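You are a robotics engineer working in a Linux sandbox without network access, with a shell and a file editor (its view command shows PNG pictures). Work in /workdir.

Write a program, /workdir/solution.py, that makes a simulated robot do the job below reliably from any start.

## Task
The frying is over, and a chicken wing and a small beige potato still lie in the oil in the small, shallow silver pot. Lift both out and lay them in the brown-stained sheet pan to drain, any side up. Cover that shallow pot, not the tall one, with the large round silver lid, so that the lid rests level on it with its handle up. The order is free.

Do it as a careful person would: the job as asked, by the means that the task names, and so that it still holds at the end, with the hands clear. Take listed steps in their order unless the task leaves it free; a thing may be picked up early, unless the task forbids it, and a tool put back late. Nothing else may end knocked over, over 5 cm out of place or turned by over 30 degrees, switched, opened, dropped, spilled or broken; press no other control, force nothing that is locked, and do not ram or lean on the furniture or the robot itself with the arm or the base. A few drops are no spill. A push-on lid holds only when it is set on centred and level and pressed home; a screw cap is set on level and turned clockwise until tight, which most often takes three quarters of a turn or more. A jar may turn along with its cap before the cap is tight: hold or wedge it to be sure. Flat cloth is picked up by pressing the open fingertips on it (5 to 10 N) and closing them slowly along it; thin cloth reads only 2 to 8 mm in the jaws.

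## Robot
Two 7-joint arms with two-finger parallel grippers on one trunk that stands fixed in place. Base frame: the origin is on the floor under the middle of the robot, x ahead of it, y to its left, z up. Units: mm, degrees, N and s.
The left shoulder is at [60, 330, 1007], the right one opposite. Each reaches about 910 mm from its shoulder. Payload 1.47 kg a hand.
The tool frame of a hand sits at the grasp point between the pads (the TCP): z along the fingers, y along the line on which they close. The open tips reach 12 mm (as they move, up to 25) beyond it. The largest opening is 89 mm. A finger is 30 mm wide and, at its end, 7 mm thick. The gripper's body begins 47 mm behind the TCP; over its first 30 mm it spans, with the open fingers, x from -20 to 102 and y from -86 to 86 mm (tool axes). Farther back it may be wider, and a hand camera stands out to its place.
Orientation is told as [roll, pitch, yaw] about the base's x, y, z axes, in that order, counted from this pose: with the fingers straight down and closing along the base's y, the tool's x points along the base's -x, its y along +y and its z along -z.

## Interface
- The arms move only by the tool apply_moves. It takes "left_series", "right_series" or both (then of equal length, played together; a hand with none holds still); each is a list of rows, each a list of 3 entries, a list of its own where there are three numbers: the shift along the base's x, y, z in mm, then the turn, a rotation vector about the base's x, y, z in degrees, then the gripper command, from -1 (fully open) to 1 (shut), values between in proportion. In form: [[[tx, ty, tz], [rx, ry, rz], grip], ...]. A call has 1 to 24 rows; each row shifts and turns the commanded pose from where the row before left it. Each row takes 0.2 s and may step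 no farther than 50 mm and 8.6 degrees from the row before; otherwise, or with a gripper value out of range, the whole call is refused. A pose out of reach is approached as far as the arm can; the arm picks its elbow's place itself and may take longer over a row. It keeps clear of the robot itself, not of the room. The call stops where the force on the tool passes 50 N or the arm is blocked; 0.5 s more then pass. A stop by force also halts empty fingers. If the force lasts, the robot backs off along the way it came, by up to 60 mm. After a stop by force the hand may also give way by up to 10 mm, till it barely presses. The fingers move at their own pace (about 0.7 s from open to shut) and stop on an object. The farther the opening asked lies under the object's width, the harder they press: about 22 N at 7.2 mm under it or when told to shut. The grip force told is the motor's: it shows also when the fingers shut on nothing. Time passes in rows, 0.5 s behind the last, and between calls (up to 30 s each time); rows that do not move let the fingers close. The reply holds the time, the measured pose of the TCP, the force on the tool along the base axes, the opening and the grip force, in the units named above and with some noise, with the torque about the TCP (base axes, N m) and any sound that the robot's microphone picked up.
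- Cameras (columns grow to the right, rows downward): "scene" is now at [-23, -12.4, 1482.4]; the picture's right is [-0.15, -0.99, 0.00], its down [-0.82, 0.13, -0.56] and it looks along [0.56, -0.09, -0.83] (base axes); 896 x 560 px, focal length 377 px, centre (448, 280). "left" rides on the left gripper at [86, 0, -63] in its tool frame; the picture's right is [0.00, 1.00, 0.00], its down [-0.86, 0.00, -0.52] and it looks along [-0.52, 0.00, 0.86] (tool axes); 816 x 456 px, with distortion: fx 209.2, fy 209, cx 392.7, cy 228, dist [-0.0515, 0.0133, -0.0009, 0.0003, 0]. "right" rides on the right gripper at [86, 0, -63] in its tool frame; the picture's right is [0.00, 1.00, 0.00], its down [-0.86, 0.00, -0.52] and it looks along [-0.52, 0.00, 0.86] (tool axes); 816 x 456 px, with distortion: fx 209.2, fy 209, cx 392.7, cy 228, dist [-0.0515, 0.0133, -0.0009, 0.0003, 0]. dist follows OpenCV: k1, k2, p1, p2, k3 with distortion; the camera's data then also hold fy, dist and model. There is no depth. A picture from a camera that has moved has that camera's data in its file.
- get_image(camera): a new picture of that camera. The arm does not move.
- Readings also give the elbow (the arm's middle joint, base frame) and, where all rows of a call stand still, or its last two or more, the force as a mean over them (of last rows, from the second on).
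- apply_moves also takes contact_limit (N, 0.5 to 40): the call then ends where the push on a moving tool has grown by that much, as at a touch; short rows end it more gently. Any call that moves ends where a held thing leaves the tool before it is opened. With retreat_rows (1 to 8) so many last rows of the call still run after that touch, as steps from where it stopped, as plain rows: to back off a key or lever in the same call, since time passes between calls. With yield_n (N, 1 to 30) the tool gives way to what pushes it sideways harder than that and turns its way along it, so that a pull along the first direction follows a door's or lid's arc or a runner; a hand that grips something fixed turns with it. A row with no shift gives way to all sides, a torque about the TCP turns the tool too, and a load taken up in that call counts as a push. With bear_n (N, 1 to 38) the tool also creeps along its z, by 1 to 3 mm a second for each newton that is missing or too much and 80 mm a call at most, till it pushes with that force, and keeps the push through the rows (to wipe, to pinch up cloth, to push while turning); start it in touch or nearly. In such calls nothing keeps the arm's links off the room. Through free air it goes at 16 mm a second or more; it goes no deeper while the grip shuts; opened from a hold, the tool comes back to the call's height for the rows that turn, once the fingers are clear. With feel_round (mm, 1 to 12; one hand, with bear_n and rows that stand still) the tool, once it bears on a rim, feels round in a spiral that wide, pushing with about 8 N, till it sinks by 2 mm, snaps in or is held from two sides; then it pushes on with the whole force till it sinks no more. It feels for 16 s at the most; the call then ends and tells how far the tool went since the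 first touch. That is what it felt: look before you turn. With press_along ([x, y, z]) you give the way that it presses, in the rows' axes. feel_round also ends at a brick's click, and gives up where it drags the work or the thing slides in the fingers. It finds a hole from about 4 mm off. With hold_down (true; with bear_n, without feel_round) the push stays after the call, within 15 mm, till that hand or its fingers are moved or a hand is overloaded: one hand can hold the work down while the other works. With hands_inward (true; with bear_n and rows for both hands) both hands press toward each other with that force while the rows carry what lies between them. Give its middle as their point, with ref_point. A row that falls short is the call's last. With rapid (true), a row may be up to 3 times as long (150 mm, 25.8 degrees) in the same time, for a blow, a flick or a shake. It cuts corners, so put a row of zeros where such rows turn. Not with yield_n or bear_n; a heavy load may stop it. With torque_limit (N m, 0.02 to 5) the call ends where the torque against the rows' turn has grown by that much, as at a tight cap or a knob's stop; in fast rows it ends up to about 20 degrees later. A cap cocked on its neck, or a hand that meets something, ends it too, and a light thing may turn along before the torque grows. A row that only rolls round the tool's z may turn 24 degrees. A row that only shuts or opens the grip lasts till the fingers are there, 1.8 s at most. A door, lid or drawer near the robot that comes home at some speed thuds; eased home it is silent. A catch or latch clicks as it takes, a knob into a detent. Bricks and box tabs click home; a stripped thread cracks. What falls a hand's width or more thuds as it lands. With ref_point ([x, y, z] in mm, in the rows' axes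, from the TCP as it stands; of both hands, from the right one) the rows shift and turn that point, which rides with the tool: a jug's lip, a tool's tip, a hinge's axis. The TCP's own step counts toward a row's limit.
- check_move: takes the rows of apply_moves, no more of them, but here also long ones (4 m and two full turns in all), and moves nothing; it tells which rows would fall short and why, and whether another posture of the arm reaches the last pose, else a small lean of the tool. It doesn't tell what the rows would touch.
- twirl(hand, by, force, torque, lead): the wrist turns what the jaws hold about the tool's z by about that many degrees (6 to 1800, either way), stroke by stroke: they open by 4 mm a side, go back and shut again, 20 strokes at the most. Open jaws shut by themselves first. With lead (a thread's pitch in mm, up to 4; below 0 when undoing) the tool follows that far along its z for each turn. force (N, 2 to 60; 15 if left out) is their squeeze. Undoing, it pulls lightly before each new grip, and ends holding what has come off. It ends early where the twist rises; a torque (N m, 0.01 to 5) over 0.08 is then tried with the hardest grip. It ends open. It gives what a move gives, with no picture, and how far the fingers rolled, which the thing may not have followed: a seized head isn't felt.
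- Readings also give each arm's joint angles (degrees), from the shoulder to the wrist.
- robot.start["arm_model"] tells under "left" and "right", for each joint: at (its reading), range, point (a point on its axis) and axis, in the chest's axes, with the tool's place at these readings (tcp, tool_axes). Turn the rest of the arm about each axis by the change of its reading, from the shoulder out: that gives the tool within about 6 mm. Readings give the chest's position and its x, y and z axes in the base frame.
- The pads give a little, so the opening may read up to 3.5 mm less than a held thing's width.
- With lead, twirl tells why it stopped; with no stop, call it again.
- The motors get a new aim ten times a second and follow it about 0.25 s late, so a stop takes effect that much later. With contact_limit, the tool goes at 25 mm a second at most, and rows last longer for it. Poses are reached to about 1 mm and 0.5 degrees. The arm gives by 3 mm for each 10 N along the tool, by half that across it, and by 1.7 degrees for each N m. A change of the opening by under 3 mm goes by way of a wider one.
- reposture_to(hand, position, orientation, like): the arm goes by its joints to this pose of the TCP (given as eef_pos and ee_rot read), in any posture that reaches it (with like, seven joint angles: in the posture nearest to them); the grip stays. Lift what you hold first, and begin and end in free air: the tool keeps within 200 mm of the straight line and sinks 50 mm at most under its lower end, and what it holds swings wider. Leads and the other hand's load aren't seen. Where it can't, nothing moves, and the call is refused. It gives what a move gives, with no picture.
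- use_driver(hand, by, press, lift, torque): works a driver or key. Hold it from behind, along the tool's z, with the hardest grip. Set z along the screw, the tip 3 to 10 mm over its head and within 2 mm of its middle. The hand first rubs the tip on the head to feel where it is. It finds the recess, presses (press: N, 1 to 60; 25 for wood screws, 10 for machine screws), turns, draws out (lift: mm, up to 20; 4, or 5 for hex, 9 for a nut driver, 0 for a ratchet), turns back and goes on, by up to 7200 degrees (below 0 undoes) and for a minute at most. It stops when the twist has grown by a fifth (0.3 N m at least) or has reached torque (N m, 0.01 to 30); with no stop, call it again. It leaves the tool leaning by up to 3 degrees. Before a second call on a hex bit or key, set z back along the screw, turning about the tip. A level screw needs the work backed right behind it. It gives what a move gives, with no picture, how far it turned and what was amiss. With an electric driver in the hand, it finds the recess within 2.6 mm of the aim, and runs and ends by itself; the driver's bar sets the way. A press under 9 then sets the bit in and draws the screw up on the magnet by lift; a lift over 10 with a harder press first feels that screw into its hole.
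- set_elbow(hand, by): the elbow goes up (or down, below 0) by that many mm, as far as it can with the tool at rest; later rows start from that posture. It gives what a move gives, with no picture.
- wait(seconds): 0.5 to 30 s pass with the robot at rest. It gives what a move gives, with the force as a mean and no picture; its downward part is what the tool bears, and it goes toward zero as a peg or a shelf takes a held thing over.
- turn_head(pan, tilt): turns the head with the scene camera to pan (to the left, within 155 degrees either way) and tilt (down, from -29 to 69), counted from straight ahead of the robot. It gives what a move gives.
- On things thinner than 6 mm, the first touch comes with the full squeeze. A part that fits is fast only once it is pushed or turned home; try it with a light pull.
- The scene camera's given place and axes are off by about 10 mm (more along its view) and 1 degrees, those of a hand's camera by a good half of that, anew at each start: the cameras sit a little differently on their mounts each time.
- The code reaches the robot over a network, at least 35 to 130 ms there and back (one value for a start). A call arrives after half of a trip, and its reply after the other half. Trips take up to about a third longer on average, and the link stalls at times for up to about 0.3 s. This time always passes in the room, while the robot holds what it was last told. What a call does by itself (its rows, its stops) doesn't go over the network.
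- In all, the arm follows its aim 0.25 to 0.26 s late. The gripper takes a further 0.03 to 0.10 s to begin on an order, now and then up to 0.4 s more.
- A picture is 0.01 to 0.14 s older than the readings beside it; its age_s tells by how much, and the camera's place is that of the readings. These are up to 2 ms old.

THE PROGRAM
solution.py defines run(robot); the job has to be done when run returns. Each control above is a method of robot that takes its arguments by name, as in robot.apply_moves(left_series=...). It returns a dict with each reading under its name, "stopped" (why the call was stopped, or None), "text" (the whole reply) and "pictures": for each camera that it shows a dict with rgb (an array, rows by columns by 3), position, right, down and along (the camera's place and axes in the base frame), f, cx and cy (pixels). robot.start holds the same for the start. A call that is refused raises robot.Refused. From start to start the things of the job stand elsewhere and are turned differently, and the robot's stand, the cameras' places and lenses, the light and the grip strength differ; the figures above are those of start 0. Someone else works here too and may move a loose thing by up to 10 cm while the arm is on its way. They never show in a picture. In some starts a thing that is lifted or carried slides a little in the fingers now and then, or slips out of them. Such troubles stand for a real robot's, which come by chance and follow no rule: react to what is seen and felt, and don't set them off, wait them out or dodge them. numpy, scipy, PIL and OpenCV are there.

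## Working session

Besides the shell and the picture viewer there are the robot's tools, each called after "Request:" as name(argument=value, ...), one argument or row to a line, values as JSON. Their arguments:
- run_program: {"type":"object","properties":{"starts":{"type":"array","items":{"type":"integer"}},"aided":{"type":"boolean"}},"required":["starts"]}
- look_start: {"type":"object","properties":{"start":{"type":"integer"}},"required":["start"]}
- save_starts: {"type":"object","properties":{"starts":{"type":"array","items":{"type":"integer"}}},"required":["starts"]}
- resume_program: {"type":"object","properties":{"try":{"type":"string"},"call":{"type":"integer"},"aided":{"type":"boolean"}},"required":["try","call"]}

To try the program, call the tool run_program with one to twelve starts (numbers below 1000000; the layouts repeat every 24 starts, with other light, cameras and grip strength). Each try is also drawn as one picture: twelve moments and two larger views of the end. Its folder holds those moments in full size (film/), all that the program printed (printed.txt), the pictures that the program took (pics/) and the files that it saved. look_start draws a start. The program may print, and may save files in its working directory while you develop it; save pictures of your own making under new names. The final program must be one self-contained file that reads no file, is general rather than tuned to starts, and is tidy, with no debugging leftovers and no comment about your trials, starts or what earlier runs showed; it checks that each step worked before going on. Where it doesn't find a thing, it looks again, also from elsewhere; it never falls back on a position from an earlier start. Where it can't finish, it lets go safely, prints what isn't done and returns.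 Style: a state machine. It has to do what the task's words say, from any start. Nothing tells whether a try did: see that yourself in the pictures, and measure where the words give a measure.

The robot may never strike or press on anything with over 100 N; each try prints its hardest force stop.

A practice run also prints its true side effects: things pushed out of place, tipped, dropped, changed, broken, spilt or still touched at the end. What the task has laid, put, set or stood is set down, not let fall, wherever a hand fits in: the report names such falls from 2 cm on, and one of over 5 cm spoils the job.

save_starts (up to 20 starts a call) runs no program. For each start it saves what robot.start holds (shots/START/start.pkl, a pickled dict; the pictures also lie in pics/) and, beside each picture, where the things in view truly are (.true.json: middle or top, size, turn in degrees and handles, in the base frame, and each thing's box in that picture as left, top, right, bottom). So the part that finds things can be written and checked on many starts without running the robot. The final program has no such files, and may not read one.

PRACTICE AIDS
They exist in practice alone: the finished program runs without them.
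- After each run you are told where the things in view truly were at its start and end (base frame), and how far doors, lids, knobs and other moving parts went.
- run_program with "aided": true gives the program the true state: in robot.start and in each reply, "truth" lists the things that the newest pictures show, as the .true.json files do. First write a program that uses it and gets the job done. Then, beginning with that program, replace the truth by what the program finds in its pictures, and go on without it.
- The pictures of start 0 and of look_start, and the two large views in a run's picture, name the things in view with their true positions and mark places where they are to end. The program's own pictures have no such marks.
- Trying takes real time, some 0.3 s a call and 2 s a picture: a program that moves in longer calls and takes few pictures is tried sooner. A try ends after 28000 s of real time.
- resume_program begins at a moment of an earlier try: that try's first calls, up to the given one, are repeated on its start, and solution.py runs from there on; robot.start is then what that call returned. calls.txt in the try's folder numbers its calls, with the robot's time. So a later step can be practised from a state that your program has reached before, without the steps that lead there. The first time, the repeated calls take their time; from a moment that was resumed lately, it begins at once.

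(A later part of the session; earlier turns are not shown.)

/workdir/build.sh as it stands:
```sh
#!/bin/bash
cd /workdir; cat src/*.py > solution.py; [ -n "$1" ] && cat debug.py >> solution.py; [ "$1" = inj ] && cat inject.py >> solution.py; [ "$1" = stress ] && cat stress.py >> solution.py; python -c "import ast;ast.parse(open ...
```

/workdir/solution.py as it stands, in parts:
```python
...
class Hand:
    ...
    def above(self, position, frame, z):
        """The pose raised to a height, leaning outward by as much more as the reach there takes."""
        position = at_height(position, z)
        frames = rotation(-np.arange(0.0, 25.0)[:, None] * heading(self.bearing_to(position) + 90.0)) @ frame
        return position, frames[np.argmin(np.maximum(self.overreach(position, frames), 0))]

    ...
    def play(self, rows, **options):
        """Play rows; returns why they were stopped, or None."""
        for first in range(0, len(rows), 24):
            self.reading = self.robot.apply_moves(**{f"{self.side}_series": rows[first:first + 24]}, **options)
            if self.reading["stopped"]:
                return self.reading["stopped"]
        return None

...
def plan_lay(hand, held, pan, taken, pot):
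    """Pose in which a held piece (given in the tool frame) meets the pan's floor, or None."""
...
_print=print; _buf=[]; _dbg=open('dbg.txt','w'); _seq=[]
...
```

Request:
run_program(
  starts=[52,42,25,26,24],
  aided=true,
)

```text
start 52: the program ran to its end; ended at 399 s after 244 calls; force stops 0; side effects: none; picture: runs/029_start52/film.png
truly, at the start (base frame, mm): stained sheet pan top [408.0, 758.0, 755.0], turned -90.0 degrees; new potato middle [899.0, 436.0, 771.0], turned -90.0 degrees; pot lid middle [442.0, 305.0, 775.0], turned -56.0 degrees; shallow fry pot middle [850.0, 440.0, 802.0], turned 0.0 degrees
truly, at the end (base frame, mm): chicken wing middle [491.0, 783.0, 772.0], turned -155.0 degrees; stained sheet pan top [408.0, 758.0, 755.0], turned -90.0 degrees; new potato middle [417.0, 700.0, 771.0], turned -105.0 degrees; pot lid middle [442.0, 305.0, 775.0], turned -56.0 degrees; shallow fry pot middle [842.0, 425.0, 802.0], turned 0.0 degrees
truly, parts that move: yellow lighter trigger slides from 0 (shut) to 9 (open) mm: -0 at the start, -0 to -0 on the way, -0 at the end
 not done: the pot is not covered
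 C i P L i P L i sh i P L i sh i P L c i FETCH i sh i sh i P L i sh i P L c i r

start 42: the program ran to its end; ended at 979 s after 621 calls; force stops 0; side effects: potato was dropped, not set down; new potato was let fall 12 cm into its place; picture: runs/029_start42/film.png
truly, at the start (base frame, mm): stained sheet pan top [408.0, 758.0, 755.0], turned -90.0 degrees; new potato middle [899.0, 436.0, 771.0], turned -90.0 degrees; pot lid middle [448.0, 309.0, 775.0], turned 12.0 degrees; shallow fry pot middle [850.0, 440.0, 802.0], turned 0.0 degrees; stained sheet pan middle [408.0, 758.0, 765.0], turned -89.0 degrees
truly, at the end (base frame, mm): chicken wing middle [445.0, 717.0, 771.0], turned -129.0 degrees; stained sheet pan top [408.0, 758.0, 755.0], turned -90.0 degrees; new potato middle [695.0, 458.0, 767.0], turned -101.0 degrees; pot lid middle [448.0, 309.0, 775.0], turned 12.0 degrees; shallow fry pot middle [832.0, 409.0, 802.0], turned 2.0 degrees
truly, parts that move: yellow lighter trigger slides from 0 (shut) to 9 (open) mm: -0 at the start, -0 to -0 on the way, -0 at the end
lay_piece ! stop 421 stopped in row 20 (left hand): the held thing left the tool; the commanded pose is now the measured one
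lay_piece !  heard: thud 421
 lay_piece: the move was stopped: stopped in row 20 (left hand): the held thing left the tool; the commanded pose is now the measured one
 pick_piece: the hand met something on the way to the potato
 pick_piece: the hand met something on the way to the potato
 pick_piece: the hand met something on the way to the potato
 pick_piece: the hand met something on the way to the potato
 pick_piece: the hand met something on the way to the potato
 not done: the potato is not in the pan; the pot is not covered
 C i P L i sh i sh i sh i P L i P L i sh i sh i sh i sh i sh i sh i FETCH i sh i P L c i sh i sh i sh i sh i sh i sh i FETCH i DRAW i FETCH i FETCH i DRAW i FETCH i P L REC c i SEEK P c i SEEK P REC i SEEK P c i SEEK P REC i SEEK P c i SEEK P REC i SEEK P c i SEEK P REC i SEEK P c i SEEK P

start 25: the program ran to its end; ended at 311 s after 196 calls; force stops 0; side effects: potato was dropped, not set down; drumette was dropped, not set down; chicken wing was let fall 7 cm into its place; new potato was let fall 13 cm into its place; picture: runs/029_start25/film.png
truly, at the start (base frame, mm): stained sheet pan top [754.0, 106.0, 755.0], turned -135.0 degrees; new potato middle [873.0, -469.0, 771.0], turned -135.0 degrees; pot lid middle [375.0, -155.0, 775.0], turned -37.0 degrees; shallow fry pot middle [842.0, -431.0, 802.0], turned -45.0 degrees
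truly, at the end (base frame, mm): chicken wing middle [771.0, -470.0, 772.0], turned 132.0 degrees; stained sheet pan top [754.0, 106.0, 755.0], turned -135.0 degrees; new potato middle [762.0, -279.0, 777.0], turned -96.0 degrees; pot lid middle [375.0, -155.0, 775.0], turned -37.0 degrees; shallow fry pot middle [839.0, -422.0, 802.0], turned -38.0 degrees
truly, parts that move: yellow lighter trigger slides from 0 (shut) to 9 (open) mm: -0 at the start, -0 to -0 on the way, -0 at the end
lay_piece ! stop 32 stopped in row 14 (right hand): the held thing left the tool; the commanded pose is now the measured one
 lay_piece: the move was stopped: stopped in row 14 (right hand): the held thing left the tool; the commanded pose is now the measured one
 inspect_pot: the hand cannot get at the food
 pick_piece: the hand met something on the way to the potato
 pick_piece: the hand met something on the way to the potato
 pick_piece: the hand met something on the way to the potato
 pick_piece: the hand met something on the way to the potato
 pick_piece: the hand met something on the way to the potato
 not done: the potato is not in the pan; the wing is not in the pan; the pot is not covered
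 C i P L REC c i sh i P L i DRAW i DRAW i r i SEEK P REC i SEEK P REC i SEEK P REC i SEEK P REC i SEEK P

start 26: the program ran to its end; ended at 362 s after 220 calls; force stops 0; side effects: none; picture: runs/029_start26/film.png
truly, at the start (base frame, mm): chicken wing middle [738.0, -544.0, 772.0], turned -135.0 degrees; stained sheet pan top [683.0, -35.0, 755.0], turned -135.0 degrees; new potato middle [803.0, -611.0, 771.0], turned -135.0 degrees; pot lid middle [342.0, -243.0, 775.0], turned -52.0 degrees; shallow fry pot middle [771.0, -573.0, 802.0], turned -45.0 degrees
truly, at the end (base frame, mm): chicken wing middle [698.0, -87.0, 771.0], turned -145.0 degrees; stained sheet pan top [683.0, -35.0, 755.0], turned -135.0 degrees; new potato middle [609.0, -13.0, 767.0], turned -163.0 degrees; pot lid middle [342.0, -243.0, 775.0], turned -52.0 degrees; shallow fry pot middle [771.0, -573.0, 802.0], turned -45.0 degrees
truly, parts that move: yellow lighter trigger slides from 0 (shut) to 9 (open) mm: -0 at the start, -0 to -0 on the way, -0 at the end; thermometer spring clip turns from -8 (shut) to 30 (open) degrees: -5.7 at the start, -5.7 to -5.7 on the way, -5.7 at the end
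lay_piece ! stop 187 stopped in row 20 (right hand): the held thing left the tool; the commanded pose is now the measured one
 lay_piece: the move was stopped: stopped in row 20 (right hand): the held thing left the tool; the commanded pose is now the measured one
 not done: the pot is not covered
 C i P L i P L i P L i sh i P L i sh i sh i P L c i FETCH i P L REC c P L c i r

start 24: the program ran to its end; ended at 336 s after 205 calls; force stops 1, the hardest at 50 N; side effects: none; picture: runs/029_start24/film.png
truly, at the start (base frame, mm): chicken wing middle [773.0, -508.0, 772.0], turned -135.0 degrees; stained sheet pan top [718.0, 0.0, 755.0], turned -135.0 degrees; new potato middle [838.0, -575.0, 771.0], turned -135.0 degrees; pot lid middle [316.0, -210.0, 775.0], turned -64.0 degrees; shallow fry pot middle [806.0, -537.0, 802.0], turned -45.0 degrees
truly, at the end (base frame, mm): chicken wing middle [680.0, 10.0, 771.0], turned 157.0 degrees; stained sheet pan top [718.0, 0.0, 755.0], turned -135.0 degrees; new potato middle [748.0, -114.0, 767.0], turned -71.0 degrees; pot lid middle [316.0, -210.0, 775.0], turned -64.0 degrees; shallow fry pot middle [806.0, -538.0, 802.0], turned -45.0 degrees
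truly, parts that move: yellow lighter trigger slides from 0 (shut) to 9 (open) mm: -0 at the start, -0 to -0 on the way, -0 at the end; thermometer spring clip turns from -8 (shut) to 30 (open) degrees: -5.7 at the start, -5.7 to -5.7 on the way, -5.7 at the end
lay_piece ! stop 186 stopped in row 4 (right hand): the force on the tool passed its limit at 50 N (the readings are from after the stop); the commanded pose is now the me
 lay_piece: the move was stopped: stopped in row 4 (right hand): the force on the tool passed its limit at 50 N (the readings are from after the stop); the commanded pose is now the measured one
 not done: the pot is not covered
 C i P L i sh i P L i P L c i FETCH i FETCH i sh i sh i sh i P L REC L c i r
```

```bash
cd /workdir; for d in runs/029_*; do echo $d; grep -v "^[0-9]* drop" $d/stress.txt | grep -v "PICK.*cl[12][0-9].*lay_piece" | grep -v "PUSH.*moved [1-9][0-9]"; done
```

```text
runs/029_start24
[15/51 F-0.1]115 FETCH p r84 a-179 D775 sw(-20,-0) tw-14 cl1 w44 moved 16.0
[13/42 F-0.6]130 FETCH p r70 a-174 D775 sw(-16,0) tw-7 cl4 w45 moved 13.0
runs/029_start25
124 PICK p r163 a125 D785 sw(3,-2) tw-63 cl18 w37 None FAIL the hand met something on the way to the potato
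141 PICK p r164 a125 D785 sw(-10,-6) tw112 cl21 w37 None FAIL the hand met something on the way to the potato
158 PICK p r164 a125 D785 sw(-10,-6) tw119 cl21 w37 None FAIL the hand met something on the way to the potato
175 PICK p r163 a125 D785 sw(3,-2) tw-63 cl18 w37 None FAIL the hand met something on the way to the potato
192 PICK p r163 a125 D785 sw(3,-2) tw-63 cl19 w37 None FAIL the hand met something on the way to the potato
runs/029_start26
[49/49 F-1.1]172 FETCH p r82 a-38 D750 sw(-16,-28) tw-35 cl3 w46 moved 46.0
187 CARRY FAIL  20 (right hand): the held thing left th
runs/029_start42
147 PUSH p r78 a42 D796 sw(23,-42) tw34 by 40 moved 0.0
159 PUSH p r79 a42 D796 sw(23,-42) tw34 by 40 moved 0.0
171 PUSH p r79 a42 D796 sw(23,-42) tw34 by 40 moved 1.0
183 PUSH p r78 a41 D796 sw(23,-42) tw34 by 40 moved 0.0
195 PUSH p r79 a40 D797 sw(23,-42) tw34 by 40 moved 0.0
[27/29 F-1.1]210 FETCH w r48 a-114 D796 sw(-8,-14) tw-140 cl11 w57 moved 18.0
259 PUSH p r79 a40 D796 sw(23,-42) tw34 by 40 moved 9.0
271 PUSH p r79 a33 D797 sw(12,-47) tw6 by 39 moved 0.0
283 PUSH p r80 a32 D796 sw(12,-47) tw6 by 39 moved 0.0
295 PUSH p r80 a33 D796 sw(12,-47) tw6 by 39 moved 1.0
307 PUSH p r80 a32 D796 sw(12,-47) tw6 by 39 moved 0.0
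319 PUSH p r80 a32 D796 sw(12,-47) tw6 by 39 moved 1.0
[STOP 4/50 F-0.7]334 FETCH p r83 a32 D796 sw(14,-50) tw43 cl3 w51 moved 23.0
[STOP 2/52 F0.5]361 FETCH p r86 a23 D767 sw(12,-42) tw21 cl3 w51 moved 35.0
[STOP 4/51 F1.9]376 FETCH p r85 a6 D788 sw(0,-48) tw7 cl4 w50 moved 27.0
[52/50 F-0.0]404 FETCH p r84 a1 D775 sw(0,-44) tw0 cl1 w49 moved 46.0
443 PICK p r148 a152 D775 sw(-4,-7) tw-35 cl18 w51 None held 72.1 check_pan
465 PICK p r149 a152 D776 sw(-4,-7) tw-35 cl18 w50 None FAIL the hand met something on the way to the potato
481 PICK p r149 a151 D775 sw(-4,-7) tw-35 cl19 w50 None held 71.8 check_pan
503 PICK p r149 a152 D775 sw(-4,-7) tw-35 cl18 w50 None FAIL the hand met something on the way to the potato
519 PICK p r149 a152 D776 sw(-4,-7) tw-35 cl18 w50 None held 71.9 check_pan
541 PICK p r148 a152 D775 sw(-4,-7) tw-35 cl18 w50 None FAIL the hand met something on the way to the potato
557 PICK p r148 a152 D775 sw(-4,-7) tw-28 cl18 w49 None held 71.9 check_pan
579 PICK p r149 a152 D776 sw(-4,-7) tw-35 cl18 w50 None FAIL the hand met something on the way to the potato
595 PICK p r148 a152 D775 sw(-4,-7) tw-35 cl18 w50 None held 71.9 check_pan
617 PICK p r149 a152 D776 sw(-4,-7) tw-35 cl18 w51 None FAIL the hand met something on the way to the potato
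runs/029_start52
[28/47 F-0.3]156 FETCH p r78 a-121 D788 sw(-17,-10) tw41 cl3 w49 moved 28.0
```

```bash
cd /workdir && grep -a "PICK" runs/029_start24/stress.txt | tail -1;  sed -n '181,188p' runs/029_start24/calls.txt | tr '\n' '|'; echo; grep -a -h "PICK" runs/029_start25/stress.txt | head -1; grep -a -h "^18[0-9] PICK" runs/029_start26/stress.txt;  grep -a -h "^4[12][0-9] PICK" runs/029_start42/stress.txt; cat > creep.py <<'EOF'

def inject(job,spy):
    out=open('stress.txt','w'); lp=job.lay_piece; last=[None]; t0=[0]
    def note():
        h=job.hand; p=(spy.T['potato'][0]-h.position)@h.frame; v=np.array([p[0],p[2],h.opening])
        if last[0] is None or np.abs(v-last[0]).max()>1.8: _print(f'|{spy.t-t0[0]:.0f}s {p[0]:.0f},{p[2]:.0f} w{h.opening:.0f}',end='',file=out,flush=True); last[0]=v
    def lay():
        h=job.hand; t0[0]=spy.t; _print(f'F{h.reading[h.side+"_grip_force"]:.0f}',end=' ',file=out); note(); a=(h.position,h.frame)
        b=h.above(*plan_lay(h,job.held,job.pan,[],job.pot),job.rim_height+75)
        for goal in (b,a,b,a,b):
            rows=h.rows((h.position,h.frame),goal,30.0)
            for i in range(0,len(rows),6):
                s=h.play(rows[i:i+6]); note()
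                if s: _print(' OUT',round(spy.t-t0[0]),file=out,flush=True); job.held=None; return 'finish'
        _print(' held',round(spy.t-t0[0]),file=out,flush=True); lp(); return 'finish'
    job.lay_piece=lay
EOF
./build.sh dev; cat creep.py >> solution.py
```

```text
182 PICK p r14 a-180 D775 sw(-3,-12) tw-14 cl11 w48 dz2 w52 held 51.6 lay_piece
181 292.1 s apply_moves|182 294.1 s apply_moves|183 298.1 s apply_moves|184 298.1 s get_image|185 303.2 s apply_moves|186 304.7 s apply_moves|187 305.9 s apply_moves|188 307.3 s apply_moves|
29 PICK p r47 a-36 D789 sw(-18,-31) tw-35 cl17 w49 dz2 w51 held 51.4 lay_piece
186 PICK p r39 a-36 D750 sw(-12,-21) tw-35 cl23 w47 dz3 w50 held 50.5 lay_piece
417 PICK p r39 a-2 D775 sw(0,-28) tw7 cl19 w51 dz-1 w52 held 52.5 lay_piece
1560 solution.py
```

Request:
run_program(
  starts=[25,26,0,4,42,1,2,49],
  aided=true,
)

```text
start 25: the program ran to its end; ended at 96 s after 58 calls; force stops 0; side effects: none; picture: runs/030_start25/film.png
truly, at the start (base frame, mm): stained sheet pan top [754.0, 106.0, 755.0], turned -135.0 degrees; new potato middle [873.0, -469.0, 771.0], turned -135.0 degrees; pot lid middle [375.0, -155.0, 775.0], turned -37.0 degrees; shallow fry pot middle [842.0, -431.0, 802.0], turned -45.0 degrees
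truly, at the end (base frame, mm): chicken wing middle [808.0, -402.0, 772.0], turned -135.0 degrees; stained sheet pan top [754.0, 106.0, 755.0], turned -135.0 degrees; new potato middle [775.0, 57.0, 771.0], turned -65.0 degrees; pot lid middle [375.0, -155.0, 775.0], turned -37.0 degrees; shallow fry pot middle [842.0, -431.0, 802.0], turned -45.0 degrees
truly, parts that move: yellow lighter trigger slides from 0 (shut) to 9 (open) mm: -0 at the start, -0 to -0 on the way, -0 at the end; thermometer spring clip turns from -8 (shut) to 30 (open) degrees: -5.7 at the start, -5.7 to -5.7 on the way, -5.7 at the end
 not done: the potato is not in the pan; the wing is not in the pan; the pot is not covered
 C i P L

start 26: the program ran to its end; ended at 107 s after 63 calls; force stops 0; side effects: none; picture: runs/030_start26/film.png
truly, at the start (base frame, mm): chicken wing middle [738.0, -544.0, 772.0], turned -135.0 degrees; stained sheet pan top [683.0, -35.0, 755.0], turned -135.0 degrees; new potato middle [803.0, -611.0, 771.0], turned -135.0 degrees; pot lid middle [342.0, -243.0, 775.0], turned -52.0 degrees; shallow fry pot middle [771.0, -573.0, 802.0], turned -45.0 degrees
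truly, at the end (base frame, mm): chicken wing middle [738.0, -544.0, 772.0], turned -135.0 degrees; stained sheet pan top [683.0, -35.0, 755.0], turned -135.0 degrees; new potato middle [694.0, -89.0, 771.0], turned -63.0 degrees; pot lid middle [342.0, -243.0, 775.0], turned -52.0 degrees; shallow fry pot middle [771.0, -573.0, 802.0], turned -45.0 degrees
truly, parts that move: yellow lighter trigger slides from 0 (shut) to 9 (open) mm: -0 at the start, -0 to -0 on the way, -0 at the end; thermometer spring clip turns from -8 (shut) to 30 (open) degrees: -5.7 at the start, -5.7 to -5.7 on the way, -5.7 at the end
 not done: the potato is not in the pan; the wing is not in the pan; the pot is not covered
 C i P L

start 0: the program ran to its end; ended at 99 s after 58 calls; force stops 0; side effects: none; picture: runs/030_start0/film.png
truly, at the start (base frame, mm): chicken wing middle [773.0, -508.0, 772.0], turned -135.0 degrees; stained sheet pan top [718.0, 0.0, 755.0], turned -135.0 degrees; new potato middle [838.0, -575.0, 771.0], turned -135.0 degrees; pot lid middle [316.0, -210.0, 775.0], turned -64.0 degrees; shallow fry pot middle [806.0, -537.0, 802.0], turned -45.0 degrees
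truly, at the end (base frame, mm): chicken wing middle [773.0, -508.0, 772.0], turned -135.0 degrees; stained sheet pan top [718.0, 0.0, 755.0], turned -135.0 degrees; new potato middle [735.0, -48.0, 771.0], turned -62.0 degrees; pot lid middle [316.0, -210.0, 775.0], turned -64.0 degrees; shallow fry pot middle [806.0, -537.0, 802.0], turned -45.0 degrees
truly, parts that move: yellow lighter trigger slides from 0 (shut) to 9 (open) mm: -0 at the start, -0 to -0 on the way, -0 at the end; thermometer spring clip turns from -8 (shut) to 30 (open) degrees: -5.7 at the start, -5.7 to -5.7 on the way, -5.7 at the end
 not done: the potato is not in the pan; the wing is not in the pan; the pot is not covered
 C i P L

start 4: the program ran to its end; ended at 121 s after 71 calls; force stops 0; side effects: none; picture: runs/030_start4/film.png
truly, at the start (base frame, mm): stained sheet pan top [408.0, 758.0, 755.0], turned -90.0 degrees; new potato middle [899.0, 436.0, 771.0], turned -90.0 degrees; pot lid middle [442.0, 305.0, 775.0], turned -56.0 degrees; shallow fry pot middle [850.0, 440.0, 802.0], turned 0.0 degrees; stained sheet pan middle [408.0, 758.0, 765.0], turned -89.0 degrees
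truly, at the end (base frame, mm): stained sheet pan top [408.0, 758.0, 755.0], turned -90.0 degrees; new potato middle [461.0, 721.0, 771.0], turned -36.0 degrees; pot lid middle [442.0, 305.0, 775.0], turned -56.0 degrees; shallow fry pot middle [850.0, 440.0, 802.0], turned 0.0 degrees
truly, parts that move: yellow lighter trigger slides from 0 (shut) to 9 (open) mm: -0 at the start, -0 to -0 on the way, -0 at the end
 not done: the potato is not in the pan; the wing is not in the pan; the pot is not covered
 C i P L

start 42: the program ran to its end; ended at 126 s after 71 calls; force stops 0; side effects: none; picture: runs/030_start42/film.png
truly, at the start (base frame, mm): stained sheet pan top [408.0, 758.0, 755.0], turned -90.0 degrees; new potato middle [899.0, 436.0, 771.0], turned -90.0 degrees; pot lid middle [448.0, 309.0, 775.0], turned 12.0 degrees; shallow fry pot middle [850.0, 440.0, 802.0], turned 0.0 degrees; stained sheet pan middle [408.0, 758.0, 765.0], turned -89.0 degrees
truly, at the end (base frame, mm): stained sheet pan top [408.0, 758.0, 755.0], turned -90.0 degrees; new potato middle [449.0, 708.0, 771.0], turned -41.0 degrees; pot lid middle [448.0, 309.0, 775.0], turned 12.0 degrees; shallow fry pot middle [850.0, 440.0, 802.0], turned 0.0 degrees
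truly, parts that move: yellow lighter trigger slides from 0 (shut) to 9 (open) mm: -0 at the start, -0 to -0 on the way, -0 at the end
 not done: the potato is not in the pan; the wing is not in the pan; the pot is not covered
 C i P L

start 1: the program ran to its end; ended at 96 s after 56 calls; force stops 0; side effects: none; picture: runs/030_start1/film.png
truly, at the start (base frame, mm): stained sheet pan top [754.0, 106.0, 755.0], turned -135.0 degrees; new potato middle [873.0, -469.0, 771.0], turned -135.0 degrees; pot lid middle [375.0, -155.0, 775.0], turned -37.0 degrees; shallow fry pot middle [842.0, -431.0, 802.0], turned -45.0 degrees
truly, at the end (base frame, mm): chicken wing middle [808.0, -402.0, 772.0], turned -135.0 degrees; stained sheet pan top [754.0, 106.0, 755.0], turned -135.0 degrees; new potato middle [779.0, 37.0, 771.0], turned -65.0 degrees; pot lid middle [375.0, -155.0, 775.0], turned -37.0 degrees; shallow fry pot middle [842.0, -431.0, 802.0], turned -45.0 degrees
truly, parts that move: yellow lighter trigger slides from 0 (shut) to 9 (open) mm: -0 at the start, -0 to -0 on the way, -0 at the end; thermometer spring clip turns from -8 (shut) to 30 (open) degrees: -5.7 at the start, -5.7 to -5.7 on the way, -5.7 at the end
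 not done: the potato is not in the pan; the wing is not in the pan; the pot is not covered
 C i P L

start 2: the program ran to its end; ended at 108 s after 63 calls; force stops 0; side effects: none; picture: runs/030_start2/film.png
truly, at the start (base frame, mm): stained sheet pan top [683.0, -35.0, 755.0], turned -135.0 degrees; new potato middle [803.0, -610.0, 771.0], turned -135.0 degrees; pot lid middle [342.0, -243.0, 775.0], turned -52.0 degrees; shallow fry pot middle [771.0, -573.0, 802.0], turned -45.0 degrees
truly, at the end (base frame, mm): chicken wing middle [738.0, -544.0, 772.0], turned -135.0 degrees; stained sheet pan top [683.0, -35.0, 755.0], turned -135.0 degrees; new potato middle [705.0, -86.0, 771.0], turned -55.0 degrees; pot lid middle [342.0, -243.0, 775.0], turned -52.0 degrees; shallow fry pot middle [771.0, -573.0, 802.0], turned -45.0 degrees
truly, parts that move: yellow lighter trigger slides from 0 (shut) to 9 (open) mm: -0 at the start, -0 to -0 on the way, -0 at the end; thermometer spring clip turns from -8 (shut) to 30 (open) degrees: -5.7 at the start, -5.7 to -5.7 on the way, -5.7 at the end
 not done: the potato is not in the pan; the wing is not in the pan; the pot is not covered
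 C i P L

start 49: the program ran to its end; ended at 98 s after 55 calls; force stops 0; side effects: none; picture: runs/030_start49/film.png
truly, at the start (base frame, mm): chicken wing middle [808.0, -402.0, 772.0], turned -135.0 degrees; stained sheet pan top [754.0, 106.0, 755.0], turned -135.0 degrees; new potato middle [873.0, -469.0, 771.0], turned -135.0 degrees; pot lid middle [375.0, -155.0, 775.0], turned -37.0 degrees; shallow fry pot middle [842.0, -431.0, 802.0], turned -45.0 degrees
truly, at the end (base frame, mm): chicken wing middle [808.0, -402.0, 772.0], turned -135.0 degrees; stained sheet pan top [754.0, 106.0, 755.0], turned -135.0 degrees; new potato middle [794.0, 59.0, 771.0], turned -59.0 degrees; pot lid middle [375.0, -155.0, 775.0], turned -37.0 degrees; shallow fry pot middle [842.0, -431.0, 802.0], turned -45.0 degrees
truly, parts that move: yellow lighter trigger slides from 0 (shut) to 9 (open) mm: -0 at the start, -0 to -0 on the way, -0 at the end; thermometer spring clip turns from -8 (shut) to 30 (open) degrees: -5.7 at the start, -5.7 to -5.7 on the way, -5.7 at the end
 not done: the potato is not in the pan; the wing is not in the pan; the pot is not covered
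 C i P L
```

```bash
cd /workdir; for d in runs/030_*; do echo -n "$d "; cat $d/stress.txt; done
```

```text
runs/030_start0 F22 |0s 3,19 w51|13s 2,17 w51|19s 0,16 w51 held 31
runs/030_start1 F27 |0s 0,16 w51 held 30
runs/030_start2 F28 |0s 1,16 w52 held 37
runs/030_start25 F28 |0s 1,18 w52 held 29
runs/030_start26 F28 |0s 3,15 w51|12s -1,14 w51|14s -6,13 w51|28s -11,13 w50 held 39
runs/030_start4 F22 |0s -2,17 w51 held 37
runs/030_start42 F27 |0s -2,15 w52|22s -6,14 w51|34s -10,12 w51|37s -12,10 w50 held 37
runs/030_start49 F27 |0s 1,18 w51 held 30
```

```bash
cd /workdir && ls && cat build.sh && wc -l src/*.py && cat src/e_plan.py
```

```text
base.py
body.py
build.sh
camu.py
creep.py
data.py
dbg.txt
debug.py
ds.py
ed.py
f3.py
feas.py
feas2.py
inject.py
kin.py
ld.py
m0.png
m1.png
mc.py
mc2.py
mont.py
mounts.pkl
mounts119.pkl
pics
runs
shots
solution.py
src
src_before_tidy
start0
stress.py
t1.py
t10.py
t11.py
t12.py
t13.py
t14.py
t15.py
t16.py
t17.py
t18.py
t19.py
t2.py
t20.py
t3.py
t4.py
t5.py
t6.py
t7.py
t8.py
t9.py
tl.py
v.png
v1.png
#!/bin/bash
cd /workdir; cat src/*.py > solution.py; [ -n "$1" ] && cat debug.py >> solution.py; [ "$1" = inj ] && cat inject.py >> solution.py; [ "$1" = stress ] && cat stress.py >> solution.py; python -c "import ast;ast.parse(open('solution.py').read())"; wc -l solution.py
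   62 src/a_geom.py
  147 src/b_vision.py
  160 src/c_find.py
  274 src/d_hand.py
  184 src/e_plan.py
  681 src/f_job.py
 1508 total
# ---------------------------------------------------------------------------- planning

ROOM, TIGHT_ROOM = 9.0, 1.0
PUSH_OPENING = 12.0


def candidate_frames(direction, tilt, spread=60):
    """Orientations, with their lean and twist, that lean within `spread` of a direction.

    The fingers close within `tilt` of level, and the body and camera stay well above their tips.
    """
    sets = np.array([(aside, lean, twist) for lean in range(0, 57, 4) for twist in range(-140, 141, 7)
                     for aside in (range(-spread, spread + 1, 15) if lean else [0])], float)
    swings = rotation(-sets[:, 1:2] * heading(direction + sets[:, 0] + 90.0))
    frames = swings @ rotation((direction + sets[:, 2:]) * UP) @ STRAIGHT_DOWN
    shape = hand_points(50.0)
    body, tips = ((frames[:, 2] @ part[ConvexHull(part).vertices].T).min(1)
                  for part in (shape[shape[:, 2] < -45], shape[shape[:, 2] > 0]))
    keep = (body - tips > 33) & (np.abs(frames[:, 2, 1]) < np.sin(np.radians(tilt)))
    return frames[keep], sets[keep, 1], np.abs(sets[keep, 2])


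def placed(points, positions, frames):
    """Points of the tool frame in the base frame, for each pose."""
    return points @ np.swapaxes(frames, -1, -2) + positions[..., None, :]


def pot_clearance(points, pot):
    """Least distance of each set of points from the pot's wall."""
    aside = np.abs(flat_distance(points, pot) - (POT_RADIUS + POT_INNER) / 2) - (POT_RADIUS - POT_INNER) / 2
    above = points[..., 2] - pot[2] - POT_HEIGHT
    return np.where((aside > 0) & (above > 0), np.hypot(aside, above), np.maximum(aside, above)).min(-1)


@dataclass
class Grasp:
    """A pose of the hand round a piece, the piece's width there, and the opening to come with."""
    piece: Piece
    position: np.ndarray
    frame: np.ndarray
    width: float
    opening: float
    clearance: float
    merit: float


@dataclass
class Push:
    """A pose with the fingertips on a piece, and the travel from there."""
    piece: Piece
    position: np.ndarray
    frame: np.ndarray
    travel: np.ndarray
    merit: float


def pinch(piece, frames):
    """For each frame: the point between the pads' contacts, their distance, and their skew."""
    across = frames[:, :, 1] * [1, 1, 0]
    across /= np.linalg.norm(across, axis=1, keepdims=True)
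    along = np.cross(UP, across)
    u, v = ((piece.outline - piece.core) @ axis.T for axis in (across, along))
    extents, contacts = [], []
    for sign in (1, -1):
        out = np.where(np.abs(v) < 22, sign * u, -100.0)
        touching = out > out.max(0) - 1.2
        extents.append(out.max(0))
        contacts.append((v * touching).sum(0) / touching.sum(0))
    width = extents[0] + extents[1]
    middle = piece.core + across * (extents[0] - extents[1])[:, None] / 2
    middle += along * (contacts[0] + contacts[1])[:, None] / 2
    return middle, width, np.degrees(np.arctan2(np.abs(contacts[0] - contacts[1]), width))


def plan_grasp(hand, piece, obstacles, pot, retreat=None):
    """The grasp that best keeps off the pot and low obstacles (sets of points), reaching down to the floor.

    With a retreat it is a tight one, for a piece at the wall: it opens less and stays that far short.
    """
    tight = retreat is not None
    frames, leans, twists = candidate_frames(hand.bearing_to(piece.core), 21.0, 180 if tight else 60)
    middles, widths, skews = pinch(piece, frames)
    if tight:
        along = np.cross(UP, frames[:, :, 1])
        middles += along * np.clip(0.2 * along @ (pot - piece.core), -retreat, retreat)[:, None]
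    tilts = np.degrees(np.arcsin(np.abs(frames[:, 2, 1])))
    corner = 15 * np.abs(frames[:, 2, 0]) + (widths / 2 + 7) * np.abs(frames[:, 2, 1])
    depth = np.maximum((FOOD_RADIUS - 1 - corner) / -frames[:, 2, 2], 12.0)
    tips = middles + frames[:, :, 2] * depth[:, None]
    tips[:, 2] = piece.core[2] - FOOD_RADIUS + 1 + corner
    positions = tips - frames[:, :, 2] * finger_tip(np.minimum(widths, FULL_OPENING))[:, None]
    usable = (skews < (30 if tight else 22)) & (widths < 64) & hand.suits(positions, frames)
    openings = np.round((widths + (10 if tight else 22)) / 4) * 4
    best = None
    for opening in np.unique(openings[usable]):
        group = np.flatnonzero(usable & (openings == opening))
        shape = np.vstack([hand_points(opening), hand_points(widths[group].mean() - 2)])
        points = placed(shape, positions[group], frames[group])
        low = points[..., 2] < piece.core[2] + FOOD_RADIUS + 4
        gaps = np.full(low.shape, np.inf)
        for obstacle in obstacles:
            gaps[low] = np.minimum(gaps[low], cKDTree(obstacle[:, :2]).query(points[low][:, :2])[0] + 5)
        clearance = np.minimum(pot_clearance(points, pot), gaps.min(1))
        merits = (np.minimum(clearance, 18) - 0.25 * skews[group] - 0.3 * tilts[group]
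                  - 0.04 * leans[group] - 0.01 * twists[group] - 0.1 * widths[group])
        if tight:
            merits -= 100 * (clearance < TIGHT_ROOM)
        top = merits.argmax()
        if best is None or merits[top] > best.merit:
            index = group[top]
            best = Grasp(piece, positions[index], frames[index], widths[index], opening,
                         clearance[top], merits[top])
    return best


def plan_push(hand, piece, travel, pot):
    """The push with the fingertips on the back slope of a piece that best keeps off the pot, or None."""
    way = travel / np.linalg.norm(travel)
    aside = np.cross(UP, way)
    middle = piece.core + aside * ((piece.outline.mean(0) - piece.core) @ aside) / 2
    frames, _, twists = candidate_frames(hand.bearing_to(piece.core), 6.0, 180)
    face = np.array([(x, y, 0) for x in np.arange(-15.0, 16.0, 1.5) for y in (-12, -6, 6, 12)])
    faces = face @ np.swapaxes(frames, 1, 2)
    shape, radius = hand_points(PUSH_OPENING), FOOD_RADIUS
    pushes = []
    for back in range(4, 37, 4):
        spots = faces[..., :2] - back * way[:2]
        lifts = np.sqrt(np.maximum(radius ** 2 - np.sum(spots ** 2, -1), 9.0)) - faces[..., 2]
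        contacts = spots[np.arange(len(frames)), lifts.argmax(1)]
        slopes = np.minimum(-contacts @ way[:2] / radius, 0.8)
        positions = middle - back * way + np.outer(lifts.max(1), UP) - finger_tip(PUSH_OPENING) * frames[:, :, 2]
        usable = np.flatnonzero((slopes > 0.25) & (np.abs(contacts @ aside[:2]) < 9)
                                & hand.suits(positions, frames) & hand.suits(positions + travel, frames))
        clearances = np.minimum(*(pot_clearance(placed(shape, end, frames[usable]), pot)
                                  for end in (positions[usable], positions[usable] + travel)))
        for index, clearance in zip(usable[clearances > 2], clearances[clearances > 2]):
            merit = (min(clearance, 9) + 6 * slopes[index] - 0.05 * back - 0.01 * twists[index]
                     - 5 * abs(frames[index, :, 1] @ way))
            pushes.append(Push(piece, positions[index], frames[index], travel, merit))
    return max(pushes, key=lambda push: push.merit, default=None)


def plan_shift(hand, piece, pot):
    """The travel toward the pot's middle after which a piece is best grasped, or None."""
    outward = heading(hand.bearing_to(pot))
    travels = [(pot + offset * outward - piece.core) * [1, 1, 0] for offset in (-16, -8, 0, 8, 16, 24)]
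    grasps = [(plan_grasp(hand, piece.shifted(travel), [], pot), travel) for travel in travels]
    grasps = [(grasp.merit, travel) for grasp, travel in grasps if grasp and grasp.clearance > ROOM + 2]
    return max(grasps, key=lambda pair: pair[0])[1] if grasps else None


def plan_lay(hand, held, pan, taken, pot):
    """Pose in which a held piece (given in the tool frame) meets the pan's floor, or None."""
    spots = plane_grid(pan.centre + PAN_FLOOR * UP, 280, 14.0).reshape(-1, 3)
    spots = spots[pan.margin(spots) > 75]
    for other in taken:
        spots = spots[flat_distance(spots, other) > 115]
    frames, leans, twists = candidate_frames(hand.bearing_to(pan.centre), 12.0)
    cores = frames @ held.core
    outlines = placed(held.outline[::6], -cores, frames)
    gripper = placed(hand_points(hand.opening), -cores, frames)[..., 2].min(1)
    heights = np.max([np.full(len(frames), FOOD_RADIUS), 6 - outlines[..., 2].min(1), -gripper], 0)
    positions = spots[:, None] + heights[:, None] * UP - cores
    spans, places = pan.local(pan.centre + outlines), pan.local(spots)[:, None]
    margins = (PAN_HALF - np.maximum(places + spans.max(1), -places - spans.min(1))).min(-1)
    off_middle = np.maximum(flat_distance(spots, pan.centre) - 65, 0)
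    costs = (heights + 0.1 * np.ptp(outlines[..., 2], axis=1) + 0.02 * twists + 0.03 * leans
             + 0.25 * np.maximum(75 - margins, 0)
             + (0.06 * off_middle + 0.02 * flat_distance(spots, pot))[:, None])
    costs[~hand.suits(positions, frames) | (margins < 42)] = np.inf
    if not np.isfinite(costs).any():
        return None
    spot, index = np.unravel_index(costs.argmin(), costs.shape)
    return positions[spot, index], frames[index]


def plan_lid_grip(lid, direction, lean):
    """Pose with the lid's bar between the pads and the fingertips just above its plate."""
    frame = tool_frame(direction, lean)
    lowest = 3 + 15 * frame[2, 0]
    depth = (LID_BAR - LID_PLATE - lowest) / -frame[2, 2]
    return lid + LID_BAR * UP - frame[:, 2] * (finger_tip(8.0) - depth), frame
```

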